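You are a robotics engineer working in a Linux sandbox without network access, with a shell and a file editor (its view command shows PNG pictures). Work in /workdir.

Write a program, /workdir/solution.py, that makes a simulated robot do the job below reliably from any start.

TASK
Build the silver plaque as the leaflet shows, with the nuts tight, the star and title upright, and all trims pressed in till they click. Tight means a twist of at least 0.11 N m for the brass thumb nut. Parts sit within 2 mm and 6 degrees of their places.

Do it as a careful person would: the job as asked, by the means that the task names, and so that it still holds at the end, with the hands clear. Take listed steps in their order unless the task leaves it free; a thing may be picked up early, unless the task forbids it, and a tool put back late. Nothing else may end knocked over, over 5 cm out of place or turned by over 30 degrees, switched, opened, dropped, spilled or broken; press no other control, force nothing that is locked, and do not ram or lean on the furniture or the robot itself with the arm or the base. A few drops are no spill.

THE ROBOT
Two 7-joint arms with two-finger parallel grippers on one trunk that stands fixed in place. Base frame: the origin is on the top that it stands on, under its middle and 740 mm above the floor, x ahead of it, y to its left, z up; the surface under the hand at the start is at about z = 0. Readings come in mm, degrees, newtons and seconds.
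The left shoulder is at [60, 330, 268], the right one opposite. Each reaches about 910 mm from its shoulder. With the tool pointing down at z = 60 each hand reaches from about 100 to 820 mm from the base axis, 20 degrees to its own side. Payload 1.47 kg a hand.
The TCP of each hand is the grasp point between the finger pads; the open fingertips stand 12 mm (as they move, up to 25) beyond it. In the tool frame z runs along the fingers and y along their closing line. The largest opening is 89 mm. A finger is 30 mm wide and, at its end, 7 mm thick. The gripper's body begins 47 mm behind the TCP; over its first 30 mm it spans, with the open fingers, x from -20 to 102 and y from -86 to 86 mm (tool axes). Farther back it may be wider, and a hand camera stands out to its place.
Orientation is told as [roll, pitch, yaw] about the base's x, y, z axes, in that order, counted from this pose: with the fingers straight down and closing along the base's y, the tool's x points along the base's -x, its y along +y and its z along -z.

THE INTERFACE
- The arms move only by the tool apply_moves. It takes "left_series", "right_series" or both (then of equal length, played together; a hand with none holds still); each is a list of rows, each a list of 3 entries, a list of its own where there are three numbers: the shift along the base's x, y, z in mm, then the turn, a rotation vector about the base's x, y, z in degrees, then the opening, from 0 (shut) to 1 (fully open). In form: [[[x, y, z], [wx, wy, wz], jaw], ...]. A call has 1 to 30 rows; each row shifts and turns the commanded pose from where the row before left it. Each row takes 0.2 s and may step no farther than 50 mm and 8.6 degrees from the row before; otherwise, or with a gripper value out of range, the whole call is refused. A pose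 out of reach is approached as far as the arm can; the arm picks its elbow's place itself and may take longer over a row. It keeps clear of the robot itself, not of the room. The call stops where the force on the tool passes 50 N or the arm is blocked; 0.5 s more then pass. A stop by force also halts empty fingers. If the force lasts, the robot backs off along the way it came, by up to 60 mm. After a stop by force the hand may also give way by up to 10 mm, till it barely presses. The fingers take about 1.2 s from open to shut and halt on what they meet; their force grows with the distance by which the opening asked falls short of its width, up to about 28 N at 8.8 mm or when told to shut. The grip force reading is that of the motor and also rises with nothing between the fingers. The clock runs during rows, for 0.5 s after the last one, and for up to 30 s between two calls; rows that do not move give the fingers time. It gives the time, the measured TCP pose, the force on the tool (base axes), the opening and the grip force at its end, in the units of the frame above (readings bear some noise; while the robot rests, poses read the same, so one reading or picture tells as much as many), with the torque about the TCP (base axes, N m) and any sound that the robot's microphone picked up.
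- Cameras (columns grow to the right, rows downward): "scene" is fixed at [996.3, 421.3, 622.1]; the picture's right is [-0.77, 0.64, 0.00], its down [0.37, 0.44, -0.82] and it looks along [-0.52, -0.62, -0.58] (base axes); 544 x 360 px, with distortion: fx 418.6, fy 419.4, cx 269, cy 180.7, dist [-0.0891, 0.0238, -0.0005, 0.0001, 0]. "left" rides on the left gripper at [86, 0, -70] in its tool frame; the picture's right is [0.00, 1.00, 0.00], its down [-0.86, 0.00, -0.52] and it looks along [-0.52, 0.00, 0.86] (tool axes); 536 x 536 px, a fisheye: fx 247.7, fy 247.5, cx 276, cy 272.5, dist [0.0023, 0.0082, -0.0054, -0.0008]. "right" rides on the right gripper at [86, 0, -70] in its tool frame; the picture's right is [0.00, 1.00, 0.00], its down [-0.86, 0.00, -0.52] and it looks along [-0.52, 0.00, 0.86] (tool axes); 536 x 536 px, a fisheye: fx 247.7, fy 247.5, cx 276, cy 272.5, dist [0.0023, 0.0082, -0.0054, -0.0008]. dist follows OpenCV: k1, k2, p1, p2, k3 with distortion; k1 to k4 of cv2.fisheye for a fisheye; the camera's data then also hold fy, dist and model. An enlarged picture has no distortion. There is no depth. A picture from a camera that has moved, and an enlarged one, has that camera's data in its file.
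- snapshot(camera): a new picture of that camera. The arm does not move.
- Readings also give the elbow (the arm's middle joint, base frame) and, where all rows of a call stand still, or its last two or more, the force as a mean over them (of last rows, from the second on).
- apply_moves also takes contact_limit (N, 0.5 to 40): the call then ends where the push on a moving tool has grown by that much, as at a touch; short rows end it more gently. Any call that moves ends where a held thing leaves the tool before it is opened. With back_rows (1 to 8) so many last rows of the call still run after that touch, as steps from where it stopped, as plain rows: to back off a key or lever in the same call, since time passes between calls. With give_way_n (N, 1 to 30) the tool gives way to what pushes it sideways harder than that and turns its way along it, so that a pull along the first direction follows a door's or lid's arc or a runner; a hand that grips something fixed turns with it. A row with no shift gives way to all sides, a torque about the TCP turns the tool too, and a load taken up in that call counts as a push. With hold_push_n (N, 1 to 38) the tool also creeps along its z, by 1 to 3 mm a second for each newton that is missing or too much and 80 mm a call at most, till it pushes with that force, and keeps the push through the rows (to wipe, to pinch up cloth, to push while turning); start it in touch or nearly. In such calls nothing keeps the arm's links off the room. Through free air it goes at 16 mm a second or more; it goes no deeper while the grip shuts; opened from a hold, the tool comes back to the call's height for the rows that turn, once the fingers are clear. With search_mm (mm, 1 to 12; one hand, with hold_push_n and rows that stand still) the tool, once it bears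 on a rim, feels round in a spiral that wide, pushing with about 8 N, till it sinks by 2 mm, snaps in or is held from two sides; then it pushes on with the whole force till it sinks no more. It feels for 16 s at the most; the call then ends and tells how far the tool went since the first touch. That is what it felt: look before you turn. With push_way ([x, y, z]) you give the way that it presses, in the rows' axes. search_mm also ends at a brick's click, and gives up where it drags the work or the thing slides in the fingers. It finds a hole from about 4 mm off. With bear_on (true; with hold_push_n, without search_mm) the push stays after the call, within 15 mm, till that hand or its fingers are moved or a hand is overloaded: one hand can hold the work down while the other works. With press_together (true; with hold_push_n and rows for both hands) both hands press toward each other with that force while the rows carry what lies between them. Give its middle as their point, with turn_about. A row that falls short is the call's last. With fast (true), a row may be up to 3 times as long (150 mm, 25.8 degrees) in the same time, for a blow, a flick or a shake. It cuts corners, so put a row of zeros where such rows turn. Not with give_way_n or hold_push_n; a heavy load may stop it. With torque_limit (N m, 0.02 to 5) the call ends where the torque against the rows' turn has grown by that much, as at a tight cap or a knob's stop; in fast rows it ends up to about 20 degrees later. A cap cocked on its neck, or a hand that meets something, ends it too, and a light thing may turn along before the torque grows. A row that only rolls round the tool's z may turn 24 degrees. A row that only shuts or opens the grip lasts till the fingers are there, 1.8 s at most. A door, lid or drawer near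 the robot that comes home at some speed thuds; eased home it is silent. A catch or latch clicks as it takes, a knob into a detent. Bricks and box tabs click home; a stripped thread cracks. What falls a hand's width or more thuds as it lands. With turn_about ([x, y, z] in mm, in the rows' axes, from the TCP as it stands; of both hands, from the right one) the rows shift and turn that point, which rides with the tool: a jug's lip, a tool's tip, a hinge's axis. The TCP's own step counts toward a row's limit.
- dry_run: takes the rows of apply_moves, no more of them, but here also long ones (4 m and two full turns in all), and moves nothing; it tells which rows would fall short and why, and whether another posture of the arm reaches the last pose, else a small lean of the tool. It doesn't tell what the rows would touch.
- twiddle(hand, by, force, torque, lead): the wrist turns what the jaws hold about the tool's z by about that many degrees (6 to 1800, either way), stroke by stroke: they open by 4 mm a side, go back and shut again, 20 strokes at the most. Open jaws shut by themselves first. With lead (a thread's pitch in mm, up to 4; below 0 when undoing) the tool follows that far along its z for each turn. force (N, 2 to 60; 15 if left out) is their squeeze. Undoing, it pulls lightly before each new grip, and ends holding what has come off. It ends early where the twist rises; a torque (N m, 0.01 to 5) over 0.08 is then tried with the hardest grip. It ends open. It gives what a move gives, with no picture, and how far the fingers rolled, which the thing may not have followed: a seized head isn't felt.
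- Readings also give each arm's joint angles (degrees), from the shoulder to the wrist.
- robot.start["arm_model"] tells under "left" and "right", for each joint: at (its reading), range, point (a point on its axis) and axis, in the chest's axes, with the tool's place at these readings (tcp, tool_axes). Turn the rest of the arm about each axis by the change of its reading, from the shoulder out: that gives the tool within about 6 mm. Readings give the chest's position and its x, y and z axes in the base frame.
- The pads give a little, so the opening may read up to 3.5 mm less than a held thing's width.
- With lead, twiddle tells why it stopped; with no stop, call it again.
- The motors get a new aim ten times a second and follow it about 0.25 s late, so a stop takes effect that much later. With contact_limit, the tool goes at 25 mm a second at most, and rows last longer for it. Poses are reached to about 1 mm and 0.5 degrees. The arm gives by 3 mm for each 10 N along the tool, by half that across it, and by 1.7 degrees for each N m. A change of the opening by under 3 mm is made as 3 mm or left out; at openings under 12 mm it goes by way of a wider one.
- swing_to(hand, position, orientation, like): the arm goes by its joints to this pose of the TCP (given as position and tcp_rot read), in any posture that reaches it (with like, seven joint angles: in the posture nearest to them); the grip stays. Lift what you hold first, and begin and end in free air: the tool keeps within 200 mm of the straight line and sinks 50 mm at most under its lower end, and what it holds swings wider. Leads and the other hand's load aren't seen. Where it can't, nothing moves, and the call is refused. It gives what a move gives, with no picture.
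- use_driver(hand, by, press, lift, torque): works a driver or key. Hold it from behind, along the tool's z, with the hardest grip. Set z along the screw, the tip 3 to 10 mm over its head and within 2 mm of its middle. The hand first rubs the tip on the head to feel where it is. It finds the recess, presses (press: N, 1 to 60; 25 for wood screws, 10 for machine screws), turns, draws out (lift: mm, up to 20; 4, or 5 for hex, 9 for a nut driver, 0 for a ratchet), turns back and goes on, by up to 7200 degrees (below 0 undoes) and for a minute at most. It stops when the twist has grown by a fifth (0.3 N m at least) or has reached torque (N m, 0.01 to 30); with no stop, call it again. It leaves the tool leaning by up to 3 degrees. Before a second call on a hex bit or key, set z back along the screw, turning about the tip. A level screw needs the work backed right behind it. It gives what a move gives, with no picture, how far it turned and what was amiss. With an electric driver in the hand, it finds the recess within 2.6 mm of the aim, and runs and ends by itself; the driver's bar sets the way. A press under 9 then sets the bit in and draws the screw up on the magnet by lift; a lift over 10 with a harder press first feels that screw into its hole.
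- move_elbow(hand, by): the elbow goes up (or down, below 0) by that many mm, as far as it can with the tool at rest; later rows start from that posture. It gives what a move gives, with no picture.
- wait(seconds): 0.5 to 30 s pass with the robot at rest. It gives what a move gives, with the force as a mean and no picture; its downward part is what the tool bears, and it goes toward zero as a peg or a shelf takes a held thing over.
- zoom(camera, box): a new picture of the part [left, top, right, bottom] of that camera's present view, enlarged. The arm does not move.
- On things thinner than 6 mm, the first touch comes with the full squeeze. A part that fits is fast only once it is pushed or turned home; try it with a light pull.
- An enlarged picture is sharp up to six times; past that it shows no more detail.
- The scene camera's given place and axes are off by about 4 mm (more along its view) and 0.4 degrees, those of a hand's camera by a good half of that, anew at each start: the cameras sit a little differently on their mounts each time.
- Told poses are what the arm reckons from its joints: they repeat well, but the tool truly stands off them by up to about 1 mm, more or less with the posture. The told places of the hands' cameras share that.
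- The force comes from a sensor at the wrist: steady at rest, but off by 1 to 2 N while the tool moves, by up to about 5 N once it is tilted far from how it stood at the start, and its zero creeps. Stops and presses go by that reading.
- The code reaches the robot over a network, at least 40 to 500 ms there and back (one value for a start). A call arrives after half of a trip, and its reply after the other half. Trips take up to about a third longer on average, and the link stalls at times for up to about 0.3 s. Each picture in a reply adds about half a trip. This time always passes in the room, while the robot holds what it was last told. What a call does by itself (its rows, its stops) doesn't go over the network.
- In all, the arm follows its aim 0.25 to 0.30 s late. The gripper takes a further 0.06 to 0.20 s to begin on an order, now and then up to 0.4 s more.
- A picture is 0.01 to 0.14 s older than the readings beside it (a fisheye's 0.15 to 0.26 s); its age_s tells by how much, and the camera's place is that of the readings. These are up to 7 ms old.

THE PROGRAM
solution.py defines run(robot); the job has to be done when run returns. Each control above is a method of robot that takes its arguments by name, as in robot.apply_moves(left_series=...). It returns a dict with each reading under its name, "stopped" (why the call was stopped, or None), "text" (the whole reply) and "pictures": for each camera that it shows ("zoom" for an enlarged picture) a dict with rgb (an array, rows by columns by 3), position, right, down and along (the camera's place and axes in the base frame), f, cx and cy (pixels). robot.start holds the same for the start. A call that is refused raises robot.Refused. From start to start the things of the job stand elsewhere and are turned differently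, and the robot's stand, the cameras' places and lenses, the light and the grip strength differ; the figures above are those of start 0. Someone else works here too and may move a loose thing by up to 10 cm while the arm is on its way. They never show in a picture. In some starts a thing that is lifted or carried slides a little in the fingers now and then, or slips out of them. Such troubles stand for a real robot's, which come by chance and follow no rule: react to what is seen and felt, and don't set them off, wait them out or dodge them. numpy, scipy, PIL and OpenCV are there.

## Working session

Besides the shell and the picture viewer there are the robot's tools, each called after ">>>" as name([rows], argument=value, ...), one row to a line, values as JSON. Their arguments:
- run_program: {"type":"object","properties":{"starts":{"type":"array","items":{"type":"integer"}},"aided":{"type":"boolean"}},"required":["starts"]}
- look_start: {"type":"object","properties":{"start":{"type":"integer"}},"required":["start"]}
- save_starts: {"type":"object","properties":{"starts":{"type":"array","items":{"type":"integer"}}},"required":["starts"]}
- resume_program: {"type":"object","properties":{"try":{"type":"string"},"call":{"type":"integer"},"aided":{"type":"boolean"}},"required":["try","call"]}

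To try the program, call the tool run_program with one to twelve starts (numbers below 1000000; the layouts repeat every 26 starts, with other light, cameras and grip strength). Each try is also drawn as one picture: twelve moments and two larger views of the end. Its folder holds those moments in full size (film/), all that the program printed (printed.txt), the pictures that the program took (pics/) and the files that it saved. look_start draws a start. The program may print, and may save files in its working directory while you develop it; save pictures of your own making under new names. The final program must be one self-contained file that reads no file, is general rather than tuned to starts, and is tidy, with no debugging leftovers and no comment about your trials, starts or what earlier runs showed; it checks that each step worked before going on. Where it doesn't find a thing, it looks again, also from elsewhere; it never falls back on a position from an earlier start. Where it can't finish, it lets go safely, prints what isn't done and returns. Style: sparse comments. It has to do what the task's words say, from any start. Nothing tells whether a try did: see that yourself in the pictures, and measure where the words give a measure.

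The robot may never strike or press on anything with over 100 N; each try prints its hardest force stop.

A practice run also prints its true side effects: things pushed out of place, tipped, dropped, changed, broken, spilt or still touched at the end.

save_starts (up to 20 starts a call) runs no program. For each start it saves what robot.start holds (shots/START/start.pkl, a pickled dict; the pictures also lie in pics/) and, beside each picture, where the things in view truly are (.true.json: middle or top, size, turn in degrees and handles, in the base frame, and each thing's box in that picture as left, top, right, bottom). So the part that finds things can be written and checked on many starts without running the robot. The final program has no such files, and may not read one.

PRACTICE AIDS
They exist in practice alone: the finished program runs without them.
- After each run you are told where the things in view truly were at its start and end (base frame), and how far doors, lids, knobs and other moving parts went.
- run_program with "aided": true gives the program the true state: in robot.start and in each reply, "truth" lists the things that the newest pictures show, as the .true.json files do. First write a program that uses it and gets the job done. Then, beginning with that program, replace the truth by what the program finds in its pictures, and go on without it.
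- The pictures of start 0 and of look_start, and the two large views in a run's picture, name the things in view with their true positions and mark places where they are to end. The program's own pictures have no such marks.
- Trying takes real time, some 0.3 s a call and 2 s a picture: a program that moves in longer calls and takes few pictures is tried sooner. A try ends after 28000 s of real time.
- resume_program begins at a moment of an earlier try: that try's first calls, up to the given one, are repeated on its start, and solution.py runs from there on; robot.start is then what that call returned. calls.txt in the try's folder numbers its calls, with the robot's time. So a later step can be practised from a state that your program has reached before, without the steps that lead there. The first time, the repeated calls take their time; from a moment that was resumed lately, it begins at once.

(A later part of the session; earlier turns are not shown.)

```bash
        at, quality = max(tries, key=lambda t: t[1])
        free = fit([view], sheet.face, at, (6, 6, 8, 8, 8, 4), (6, 4, 2, 1, 1))
        if free[1] > quality + 0.15:
            at, quality = free
        inside = sheet.face.points + 3 * np.cross(UP, sheet.face.tangents)
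        tint = view.sample(view.project(carry(at, inside)), shade(view.rgb / arm.mount.white, sheet.colour)).mean()
        if quality < 0.55 or (tint < 0.4 and sheet.colour in ("brown", "blue", "red")):
            return False
        self.sheets[sheet] = at
        return True

    def see_sheet(self, arm, sheet):
        if sheet in self.sheets and self.fit_sheet(arm, sheet):
            return self.sheets[sheet]
        for view in self.overviews(arm):
            self.spot_sheets(view, [sheet])
            if sheet in self.sheets and self.fit_sheet(arm, sheet):
                return self.sheets[sheet]
        raise Trouble(f"the {sheet.name} is not to be seen")

    def calibrate(self, arm):
        """Finds how the camera sits on the hand, from views of one card at different rolls of the wrist."""
        sheet = BLUE if arm is self.left else BROWN
        at = self.see_sheet(arm, sheet)
        place, views = at[:3, 3], []
        for yaw, height, over in ((65, 130, 1), (65, 150, 0), (150, 150, 0), (235, 150, 0), (250, 130, 1)):
            axes = tool_axes(yaw * arm.sign)
            arm.travel(pose((*place[:2], height) - axes @ (over * CAMERA[0, 3], 0, 0), axes))
            views.append(arm.look(carry(at, around(sheet.face.points, 12))))
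        before = arm.mount.fix
        at, quality = calibrate(views, sheet.face, at, (9, 9, 0.3, 0.1, 0.1, 3), (7, 5, 3, 2, 1, 1))
        if quality < 0.6:
            arm.mount.fix = before
            raise Trouble(f"the views of the {sheet.name} do not agree")
        self.sheets[sheet] = at

    def examine(self, kind, rough):
        """The small part near rough, seen from three sides, or None."""
        arm, reach, views = self.left, 38 if kind.period else 24, []
        yaws = sorted((70, 160, 245), reverse=yaw_of_tool(arm.aim) % 360 > 160)
        for yaw in yaws:
            arm.travel(pose((*rough[:2], max(SAFE_HEIGHT, rough[2] + 85)), tool_axes(yaw)), 36)
            views.append(arm.look(around(rough[None], reach)))
        at, quality = locate(views, kind, rough)
        return Part(kind, at, quality) if quality > 0.4 else None

    def look_again(self, part):
        self.loose.remove(part)
        found = self.examine(part.kind, carry(part.at, part.kind.middle))
        if found is None:
            raise Trouble(f"the {part.kind.name} is no longer where it was")
        part.at, part.quality = found.at, found.quality
        self.loose.append(part)

    def wanted(self, kind):
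        return kind.count - sum(other is kind for other, _ in self.fitted)

    def missing(self):
        return [kind for kind in KINDS if sum(part.kind is kind for part in self.loose) < self.wanted(kind)]

    def tile(self, x, y, yaw):
        """A view of a piece of the table, and the small parts that show in it."""
        arm = self.left
        arm.travel(pose((x, y, 230), tool_axes(yaw)), 36)
        view = arm.look(around(np.array([[x, y, 10.0]]), 105))
        bare = copy.copy(view)
        bare.hidden = view.hidden.copy()
        bare.hide([carry(self.plaque, box((-85, 85), (-63, 63), (0, BOARD))),
                   carry(self.plaque, box((-67, 67), (-45, 45), (BOARD, self.front)))]
                  + [carry(self.plaque @ seat, kind.points[::4]) for kind, seat in self.fitted]
                  + [carry(at, sheet.loops[0]) for sheet, at in self.sheets.items()])
        return view, TopView(bare, (max(x - 120, 305), y - 130), (x + 120, y + 130), 10).small_parts()

    def on_plaque(self):
        self.see_plaque(self.left)
        view = self.left.look(carry(self.plaque, around(BOARD_SOLID.points, 14)))
        view.hide([carry(self.plaque @ seat, kind.points[::4]) for kind, seat in self.fitted])
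        middle = self.plaque[:3, 3]
        return [found for found in TopView(view, middle - 105, middle + 105, self.front + 5).small_parts()
                if (abs(carry(inverse(self.plaque), found[2][:3, 3])[:2]) < (85, 63)).all()]

    def take_in(self, sightings, known, kinds):
        """Adds the sighted parts of these kinds; those not known to lie there are looked at closely."""
        places = []
        for kind, _, at in sorted(sightings, key=lambda found: -found[1]):
            if kind in kinds and all(apart(at, other) > 11 for _, other in places):
                places.append((kind, at))
        while places:
            kind, at = places.pop(int(np.argmin([apart(at, self.left.aim) for _, at in places])))
            same = [part for part in known + self.loose
                    if part.kind is kind and norm(carry(part.at, kind.middle)[:2] - at[:2, 3]) < 6]
            part = same[0] if same else self.examine(kind, at[:3, 3])
            if part and not any(apart(part.at, other.at) < 8 for other in self.loose):
                self.loose.append(part)

    def survey(self):
        """Finds the small parts: round the tray first, and farther off while any is missing."""
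        known, self.loose = self.loose, []
        y = self.tray[1, 3]
        views, found = zip(*(self.tile(*place, 180) for place in
                             ((400, y - 90), (560, y - 90), (560, y + 90), (400, y + 90))))
        tray, quality = fit(views, TRAY_FACE, self.tray, (9, 9, 0, 0, 0, 4), (9, 5, 3, 2, 1.5))
        if quality < 0.25:
            self.find_tray()
            raise Trouble("the tray has moved")
        if apart(tray, self.tray) > 1.5:
            known = []
        self.tray = tray
        self.take_in(sum(found, []), known, [kind for kind in KINDS if self.wanted(kind)])
        if self.missing():
            self.take_in(self.on_plaque(), [], self.missing())
        for dy, x, yaw in ((-130, 430, 240), (-130, 590, 120), (-330, 590, 120), (-330, 430, 120),
                           (70, 430, 110), (70, 600, 240), (250, 560, 180), (250, 400, 180)):
            if self.missing():
                self.take_in(self.tile(x, y + dy, yaw)[1], [], self.missing())
E
cat > src/h_job.py <<'E'


class Job:
    def __init__(self, robot):
        self.rig = Rig(robot)
        self.left, self.right = self.rig.left, self.rig.right
        self.bench = Bench(self.rig)
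        self.stale = True

    def steps(self):
        """(what is to be done, method, arguments), in the leaflet's order."""
        steps = [("finding the parts", self.find_parts), ("setting the small parts upright", self.tidy_all),
                 ("readying the right hand", self.change_hands)]
        steps += [(sheet.name, self.lay, sheet) for sheet in SHEETS]
        steps += [("parking the right hand", self.park, self.right)]
        steps += [("collar", self.put_collar, flat(*corner, FRONT)) for corner in CORNERS]
        steps += [("nut", self.put_nut, flat(*corner, NUT_BASE)) for corner in CORNERS]
        return steps + [(kind.name, self.put_trim, kind, seat) for kind, seat in TRIMS]

    def persist(self, name, step, *arguments):
        for _ in range(5):
            try:
                step(*arguments)
                return True
            except Trouble as trouble:
                print(f"{name}: {trouble}")
                self.let_go()
        return False

    def let_go(self):
        """Sets down what the hands hold and lifts them off the work."""
        self.stale = True
        for arm in (self.left, self.right):
            try:
                if arm.load and abs(arm.gap - arm.load.width) < 4:
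                    arm.rise()
                    self.put_back(arm)
            except Trouble as trouble:
                print(f"setting down: {trouble}")
            try:
                if arm.aim[2, 3] < SAFE_HEIGHT - 3 or arm.load:
                    self.release(arm, 5)
                    arm.travel(upright(arm.aim, max(SAFE_HEIGHT, arm.aim[2, 3])))
            except Trouble as trouble:
                print(f"backing off: {trouble}")

    def put_back(self, arm):
        if arm.load.kind in KINDS:
            self.set_down(arm.load)
        else:
            arm.travel(shifted(arm.load.goal, UP * 20))
            arm.feel(24)
            self.release(arm, 8)

    def park(self, arm):
        y = -600 if arm is self.right else 420
        arm.travel(pose((450, y, 270), tool_axes(90 * arm.sign)))

    def find_parts(self):
        bench, left = self.bench, self.left
        if not bench.sheets:
            bench.spot_sheets(self.right.look(), SHEETS)
        if bench.tray is None:
            bench.find_tray()
        self.park(self.right)
        left.opening = 36
        bench.see_plaque(left)
        bench.calibrate(left)
        bench.see_plaque(left)
        self.refresh()

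    def change_hands(self):
        self.park(self.left)
        self.right.opening = 50
        self.bench.calibrate(self.right)

    def refresh(self):
        if self.stale:
            self.bench.survey()
            self.stale = False

    # Picking up and setting down

    @staticmethod
    def take(arm, grip):
        """Goes down round the part from just above it, grips it and lifts it."""
        met = arm.feel(arm.aim[2, 3] - grip.goal[2, 3], 3.5, 2.5)
        if met and arm.at[2, 3] > grip.goal[2, 3] + 1.5:
            raise Trouble(f"the fingers met something over the {grip.kind.name}")
        if met:
            arm.feel(-1.0)
        grip.held[2, 3] += arm.off(grip.goal)[0] @ grip.goal[:3, 2] * -1
        arm.grip(grip.width - 7)
        if not -3.5 < arm.gap - grip.width < 2.5:
            raise Trouble(f"the fingers missed the {grip.kind.name}")
        arm.load = grip
        arm.rise()

    @staticmethod
    def release(arm, spare):
        arm.load = None
        arm.grip(min(arm.gap + spare, 89))
        arm.rise()

    def confirm(self, part, grip):
        """Looks at the part from just above the grip, and tells whether it still lies as it was thought to."""
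        arm, kind = self.left, part.kind
        top = carry(part.at, kind.points)[:, 2].max()
        above = max(top + 8 + tip_reach(grip.width) - grip.goal[2, 3], 12)
        arm.travel(shifted(grip.goal, UP * (above + 25)), grip.opening)
        middle = carry(part.at, kind.middle)
        view = tinted(arm.look(around(carry(part.at, kind.points), 14)), kind.colour, middle)
        at, quality = fit([view], kind.solid, part.at, (1.5, 1.5, 0, 0, 0, 2 * bool(kind.period)), (3, 2, 1, 1),
                          tinted_edge)
        if apart(at, part.at) > 2 or (quality + coverage([view], kind, at)) / 2 < min(0.5, part.quality - 0.15):
            return False
        hover = shifted(grip.goal, UP * above)
        arm.go(hover, step=15)
        arm.settle(hover)
        return True

    def pick(self, part, plan):
        """Picks the part up by the best grip that plan gives for it, if there is one."""
        for _ in range(2):
            grip = max(plan(part), key=lambda g: g.score, default=None)
            if grip is None:
                return None
            if self.confirm(part, grip):
                break
            self.bench.look_again(part)
        else:
            self.left.settle(self.left.aim)
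        part.misses += 1
        self.take(self.left, grip)
        self.bench.loose.remove(part)
        return grip

    def check_held(self, arm, grip):
        """Takes in by a look how the part sits in the fingers."""
        kind = grip.kind
        if abs(arm.gap - grip.width) > 4:
            raise Trouble(f"the {kind.name} has slipped out")
        if kind in SHEETS:
            view = arm.look(carry(arm.at @ grip.held, around(kind.face.points))).riding()
            tries = [fit([view], kind.face, grip.held, (2, 1, 0.7, 1, 1, 1), (3, 2, 1, 1)),
                     fit([view], kind.face, grip.held, (8, 2, 4, 3, 10, 3), (9, 6, 3, 2, 1, 1))]
        else:
            middle = carry(grip.held, kind.middle)
            view = tinted(arm.look(carry(arm.at, around(middle[None], 34))).riding(), kind.colour, middle)
            tries = [fit([view], kind.solid, grip.held, loose, reaches, tinted_edge) for loose, reaches in (
                ((1.5, 0.3, 0, 0, 0, 2 * (kind is STAR)), (3, 2, 1, 1)),
                ((6, 0.3, 3, 0, 12, 3 * (kind is STAR)), (7, 4, 2, 1, 1)))]
        held, quality = max(tries[0], (tries[1][0], tries[1][1] - 0.12), key=lambda t: t[1])
        if quality > 0.4:
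            grip.held = held

    def next_yaw(self, kind, at):
        """The yaw that the hand needs for the next pick of a part that lies so, or None if it has a choice."""
        if kind is TITLE:
            return yaw_of(at) - yaw_of(self.bench.plaque) + 90
        return bearing(at[:3, 2]) + 180 if tilt_of(at) > 35 else None

    def set_down(self, grip):
        """Sets the held part on a free spot of the tray, as near to upright as the hand can lean."""
        arm, kind, bench = self.left, grip.kind, self.bench
        lean, obstacles, options = righting(grip)[0], bench.obstacles(), []
        spots = carry(bench.tray, box(np.arange(-65, 130, 15), np.arange(-85, 86, 17), [TRAY]))
        margin = min(norm(kind.points[:, :2]).max(), 20)
        spots = [(obstacles.room(spot + ring(margin, 4, 12)), spot) for spot in spots]
        for yaw in range(70, 126, 18) if lean > 35 else range(45, 270, 20):
            axes = tool_axes(yaw, lean)
            lies = pose(axes=axes) @ grip.held
            under = (*carry(lies, kind.middle)[:2], carry(lies, kind.points)[:, 2].min())
            for space, spot in spots:
                goal, then = pose(spot - under, axes), self.next_yaw(kind, lies)
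                if space > 10 and (then is None or abs(wrap(then - arm.middle(spot))) < 100):
                    room = obstacles.hand_room(goal, grip.width + 8)
                    if room > 2 and arm.strain(goal) < WRIST_RANGE:
                        options.append((min(room, 5) + space / 4 - apart(goal, arm.aim) / 100
                                        - abs(wrap(yaw - yaw_of_tool(arm.aim))) / 200, goal))
        if not options:
            raise Trouble(f"there is no free spot for the {kind.name}")
        goal = max(options, key=lambda option: option[0])[1]
        arm.travel(shifted(goal, UP * 22))
        arm.feel(14, 3.5, 3.5) or arm.feel(12, 1.5, 0.8)
        part = Part(kind, arm.at @ grip.held, 0.0)
        self.release(arm, 8)
        bench.loose.append(part)
        return part

    def tidy_grips(self, part):
        for grip in grips(self.left, part.kind, part.at, self.bench.obstacles(part), (-CORNER, -6, 0, 6, CORNER)):
            grip.score -= righting(grip)[1] / 8 + abs((part.at[:3, :3].T @ grip.goal[:3, 1])[2]) * 10
            yield grip

    def tidy(self, part):
        """Lifts a part that lies badly and sets it down better; tells whether it could be gripped."""
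        grip = self.pick(part, self.tidy_grips)
        if grip:
            self.bench.look_again(self.set_down(grip))
        return bool(grip)

    def tidy_all(self):
        self.refresh()
        for _ in range(16):
            tilted = [part for part in self.bench.loose if tilt_of(part.at) > 5 and part.misses < 2]
            if not any(self.tidy(part) for part in sorted(tilted, key=lambda p: apart(p.at, self.left.aim))):
                break

    def fetch(self, kind, seat):
        """Picks up a part of that kind so that it can be set on the seat."""
        bench, arm = self.bench, self.left

        def plan(part):
            if tilt_of(part.at) > 5:
                return
            obstacles, rooms = bench.obstacles(part), {}
            offsets = {NUT: (0, -5, 5), STAR: (0, -4, 4), TITLE: (0, -6, 6)}.get(kind, (0, -7, 7))
            for grip in grips(arm, kind, part.at, obstacles, offsets):
                key = tuple(grip.held[:3, 3].round()) + (tuple(grip.held[:2, 0].round()) if kind.period else ())
                if key not in rooms:
                    rooms[key] = max((room for room, _ in placings(arm, grip, bench.plaque @ seat, obstacles)), default=0)
                grip.score += 1.5 * min(rooms[key], 3) - 0.3 * abs(grip.held[0, 3]) * (kind is NUT)
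                if rooms[key]:
                    yield grip

        self.refresh()
        for _ in range(6):
            parts = [part for part in bench.loose if part.kind is kind]
            parts.sort(key=lambda p: 3 * p.misses - 10 * min(p.quality, 0.6) - max((g.score for g in plan(p)), default=-9))
            if not parts:
                raise Trouble(f"no {kind.name} is to be seen")
            grip = self.pick(parts[0], plan)
            if grip:
                return grip
            if not any(self.tidy(part) for part in parts) and not self.make_room(parts[0]):
                break
        raise Trouble(f"the {kind.name} lies where it cannot be gripped")

    def make_room(self, part):
        near = [other for other in self.bench.loose if other is not part and apart(other.at, part.at) < 45]
        return any(self.tidy(other) for other in sorted(near, key=lambda other: apart(other.at, part.at)))

    # Fitting

    def insert(self, arm, grip, goal, rim, sink):
        """Lowers the held part to goal. It meets a post or a hole at the height rim, and has to sink on from there."""
        bottom = carry(goal, grip.held[:3, 3])[2]
        hover = shifted(goal, UP * (rim - bottom + 2.5))
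        arm.go(shifted(hover, UP * 8), hover, step=8)
        arm.settle(hover, grip.held[:3, 3])

        def sunk():
            return rim - carry(arm.at, grip.held[:3, 3])[2]

        if arm.feel(8.5) and sunk() < sink:
            arm.search(3.5)
        if sunk() < sink:
            raise Trouble(f"the {grip.kind.name} does not go in")
        if sunk() > 4 and arm.at[2, 3] > goal[2, 3] + 1:
            arm.feel(arm.at[2, 3] - goal[2, 3] + 1, 3.0, 2.0)

    @staticmethod
    def touch(arm, point, yaw, above, opening=0.0):
        """How far over the point the fingertips meet something."""
        goal = pose(point + UP * tip_reach(opening), tool_axes(yaw))
        arm.travel(shifted(goal, UP * above), opening)
        arm.feel(above + 4, 2.0, 1.8)
        return arm.at[2, 3] - goal[2, 3]

    def square_yaw(self, arm, turned):
        """A yaw that is turned by so much against the plaque, or by half a turn more."""
        middle = arm.middle(self.bench.plaque[:3, 3])
        return middle + wrap(yaw_of(self.bench.plaque) + turned - middle, 180)

    def lay(self, sheet):
        arm, bench = self.right, self.bench
        if sheet not in bench.laid:
            self.drop_in(sheet)
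        bench.see_plaque(arm)
        spots = [(16, 0)] if sheet is MIRROR else [(-22, 0), (58, 0), (-55, 0), (0, 38), (0, -38), (-22, 0)]
        top = sheet.loops[0][0, 2]
        for spot in spots + spots[:1]:
            point = carry(bench.plaque @ sheet.seat, (*spot, top))
            high = self.touch(arm, point, self.square_yaw(arm, 0 if spot[1] else 90), POST_TOP + 8 - point[2])
            if high > 1.8:
                arm.press(8, lambda: False)
            arm.rise()
            if spot == spots[0] and high < 1.8:
                break
        if high < -2:
            bench.laid.remove(sheet)
        if abs(high) > 2:
            raise Trouble(f"the {sheet.name} is {high:.1f} mm off its height")

    def drop_in(self, sheet):
        """Takes the sheet by its edges and lets it down over its posts."""
        arm, bench = self.right, self.bench
        at = bench.see_sheet(arm, sheet)
        helds = [inverse(flat(0, 0, 0, yaw) @ pose((sheet.grip, 0, 0.9 + tip_reach(sheet.width)), tool_axes(side)))
                 for yaw in range(0, 360, 90 if sheet is MIRROR else 360) for side in (90, -90)]
        seats = [sheet.seat @ flat(0, 0, 0, yaw) for yaw in range(0, 360, 90 if sheet is MIRROR else 360)]

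        def strain(held, seat):
            return max(arm.strain(a @ inverse(held)) for a in (at, bench.plaque @ seat))

        held, seat = min(itertools.product(helds, seats), key=lambda pair: strain(*pair))
        grip = Grip(sheet, at @ inverse(held), held, sheet.width, sheet.width + 8)
        hover = shifted(grip.goal, UP * 10)
        arm.travel(shifted(hover, UP * 15), grip.opening)
        arm.go(hover, step=15)
        arm.settle(hover)
        self.take(arm, grip)
        del bench.sheets[sheet]
        bench.see_plaque(arm)
        rim = PIN_TOP if sheet is MIRROR else POST_TOP
        arm.travel(shifted(bench.plaque @ seat @ inverse(held), UP * (POST_TOP + 30 - seat[2, 3])))
        self.check_held(arm, grip)
        self.insert(arm, grip, bench.plaque @ seat @ inverse(grip.held), rim, 3.5)
        bench.laid.append(sheet)
        bench.front = max(bench.front, seat[2, 3] + SHEET)
        self.release(arm, 6)

    def bring(self, kind, seat, rim, sink, yaw=90.0):
        """Fetches a small part and lowers it onto its seat, with the hand as near to that yaw as room allows."""
        arm, bench = self.left, self.bench
        grip = self.fetch(kind, seat)
        if kind is TITLE or kind in GEMS:
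            place = bench.see_front(arm) @ seat
        else:
            bench.see_plaque(arm)
            place = bench.plaque @ seat

        def best(yaw):
            options = placings(arm, grip, place, bench.obstacles())
            if not options or -grip.held[2, 2] < np.cos(np.radians(4 if kind is NUT else 12)):
                raise Trouble(f"the {kind.name} has shifted in the fingers")
            return max(options, key=lambda o: min(o[0], 4) - abs(wrap(yaw_of_tool(o[1]) - yaw)) / 100)[1]

        arm.travel(shifted(best(yaw), UP * (POST_TOP + 20 - seat[2, 3])))
        self.check_held(arm, grip)
        self.insert(arm, grip, best(yaw_of_tool(arm.aim)), rim, sink)
        return grip

    def has(self, kind, seat):
        return any(other is kind and at is seat for other, at in self.bench.fitted)

    def forget(self, seat):
        self.bench.fitted = [(kind, at) for kind, at in self.bench.fitted if at is not seat]

    def put_collar(self, seat):
        arm, bench = self.left, self.bench
        if self.has(COLLAR, seat):
            bench.see_plaque(arm)
        else:
            self.bring(COLLAR, seat, POST_TOP, 3.5)
            bench.fitted.append((COLLAR, seat))
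            self.release(arm, 6)
        high = self.touch(arm, carry(bench.plaque @ seat, UP * COLLAR.height), yaw_of_tool(arm.aim), 12, 9.5)
        if high > 2:
            arm.press(10, lambda: False)
        arm.rise()
        if high < -2.5:
            self.forget(seat)
        if abs(high) > 2.5:
            raise Trouble(f"the collar is {high:.1f} mm off its height")

    def sweep(self, seat):
        """The first and the last yaw of a stroke over that post."""
        arm, place = self.left, carry(self.bench.plaque @ seat, UP * 28)
        yaws = list(arm.middle(place) + np.arange(140, -141, -10))
        obstacles = self.bench.obstacles()
        free = list(itertools.takewhile(
            lambda yaw: obstacles.hand_room(pose(place + UP * 20, tool_axes(yaw)), 24) > 5, yaws[6:]))
        return yaws[0], free[-1] if free else yaws[6]

    def put_nut(self, seat):
        arm, bench = self.left, self.bench
        if self.has(NUT, seat):
            bench.see_plaque(arm)
        else:
            self.start_nut(seat)
        high = self.touch(arm, carry(bench.plaque @ seat, UP * NUT.height), self.sweep(seat)[0], 16)
        arm.rise(8)
        if high < -2.5:
            self.forget(seat)
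            raise Trouble("the nut is not on its post")
        self.screw_down(seat, max(high, 0))
        bench.see_plaque(arm)
        high = self.touch(arm, carry(bench.plaque @ seat, UP * NUT.height), 90, 10)
        arm.rise()
        if abs(high) > 2:
            raise Trouble(f"the nut is {high:.1f} mm off its height")

    def start_nut(self, seat):
        """Sets a nut on its post and gives it a first turn about its own axis."""
        arm = self.left
        first, last = self.sweep(seat)
        grip = self.bring(NUT, shifted(seat, UP * (NUT_LEAD - NUT_BASE)), POST_TOP, 1.2, first - 10)
        self.bench.fitted.append((NUT, seat))
        arm.load = None
        centre = inverse(pose(grip.held[:3, 3]))
        base, now = carry(arm.aim, grip.held[:3, 3]) - UP * 1.2, first + wrap(yaw_of_tool(arm.aim) - first + 150) - 150
        goals = [pose(base, tool_axes(yaw)) @ centre for yaw in np.arange(now, max(last, now - 200), -8)]
        arm.play(arm.rows(goals), goals[-1], torque_limit=0.15)
        self.release(arm, 7)

    def screw_down(self, seat, high):
        """Turns the nut down from that height over its seat, stroke by stroke, until it is tight."""
        arm, width = self.left, NUT.ways[0][1]
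        first, last = self.sweep(seat)
        count = int(np.ceil((first - last) / 23))
        angle, lead = (first - last) / count, (first - last) / 360

        def start():
            return pose(carry(self.bench.plaque @ seat, UP * (high + 3.5 + tip_reach(width))), tool_axes(first))

        arm.travel(shifted(start(), UP * 16), width + 7)
        arm.settle(shifted(start(), UP * 16))
        if arm.feel(16, 4, 2.5):
            raise Trouble("the fingers do not get round the nut")
        for _ in range(int(4000 / (first - last))):
            shut, sink = width - 3, min(lead, high)
            rows = [arm.row(opening=shut), arm.row(-1.6 * UP, opening=shut)]
            rows += [arm.row(by=-angle * UP, opening=shut)] * count
            rows += [arm.row(), arm.row((1.6 - sink) * UP)] + [arm.row(by=angle * UP)] * count
            high -= sink
            if arm.play(rows, start(), torque_limit=0.11):
                arm.grip(width + 7)
                arm.go(pose(start()[:3, 3], tool_axes(yaw_of_tool(arm.aim))), start())
                tight = self.clinch(arm)
                arm.grip(width + 7)
                if tight:
                    return arm.rise()
                arm.go(pose(start()[:3, 3], tool_axes(yaw_of_tool(arm.aim))), start())
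        raise Trouble("the nut does not get tight")

    @staticmethod
    def clinch(arm):
        """Turns slowly with the hardest grip, pushing so that the plaque stays; tells whether the twist held twice."""
        arm.grip(0)
        stops = 0
        for _ in range(7):
            rows = [arm.row(-2.5 * UP)] + [arm.row(by=-2 * UP)] * 8 + [arm.row(2.5 * UP)]
            stopped = arm.play(rows, torque_limit=0.17)
            stops = stops + 1 if stopped and "torque" in stopped else 0
            if stops == 2:
                return True
        return False

    def put_trim(self, kind, seat):
        arm, bench = self.left, self.bench
        if not self.has(kind, seat):
            self.clicks = self.rig.clicks
            self.bring(kind, seat, PIN_TOP if kind is STAR else FRONT + kind.depth, 2.5)
            bench.fitted.append((kind, seat))
            self.release(arm, 4.5)
        place = self.check_trim(kind, seat)
        yaw = self.square_yaw(arm, 90 if kind is TITLE else 0)
        high = self.touch(arm, carry(place, UP * kind.height), yaw, 12)
        if high < 3:
            arm.press(42, lambda: self.rig.clicks > self.clicks)
        arm.rise()
        if self.rig.clicks == self.clicks:
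            raise Trouble(f"the {kind.name} has not clicked")

    def check_trim(self, kind, seat):
        """The trim's place, after a look that shows it there."""
        arm, bench = self.left, self.bench
        place = bench.see_front(arm) @ seat
        view = tinted(arm.look(around(carry(place, kind.points), 14)), kind.colour, place[:3, 3])
        at, quality = fit([view], kind.solid, place, (1, 1, 0, 0, 0, 5 * bool(kind.period)), (3, 2, 1, 1), tinted_edge)
        if quality < 0.3:
            self.forget(seat)
            raise Trouble(f"the {kind.name} is not in its place")
        return place


def run(robot):
    job = Job(robot)
    steps = job.steps()
    while steps and job.persist(*steps[0]):
        steps.pop(0)
    job.persist("parking the left hand", job.park, job.left)
    print("Not done: " + ", ".join(step[0] for step in steps) if steps else "The plaque is built.")
E
sed -i 's/self.sheets, self.loose, self.fitted, self.front = {}, \[\], \[\], BOARD/self.sheets, self.laid, self.loose, self.fitted, self.front = {}, [], [], [], BOARD/' src/g_bench.py; ./build.sh
```

```text
1711 solution.py
```

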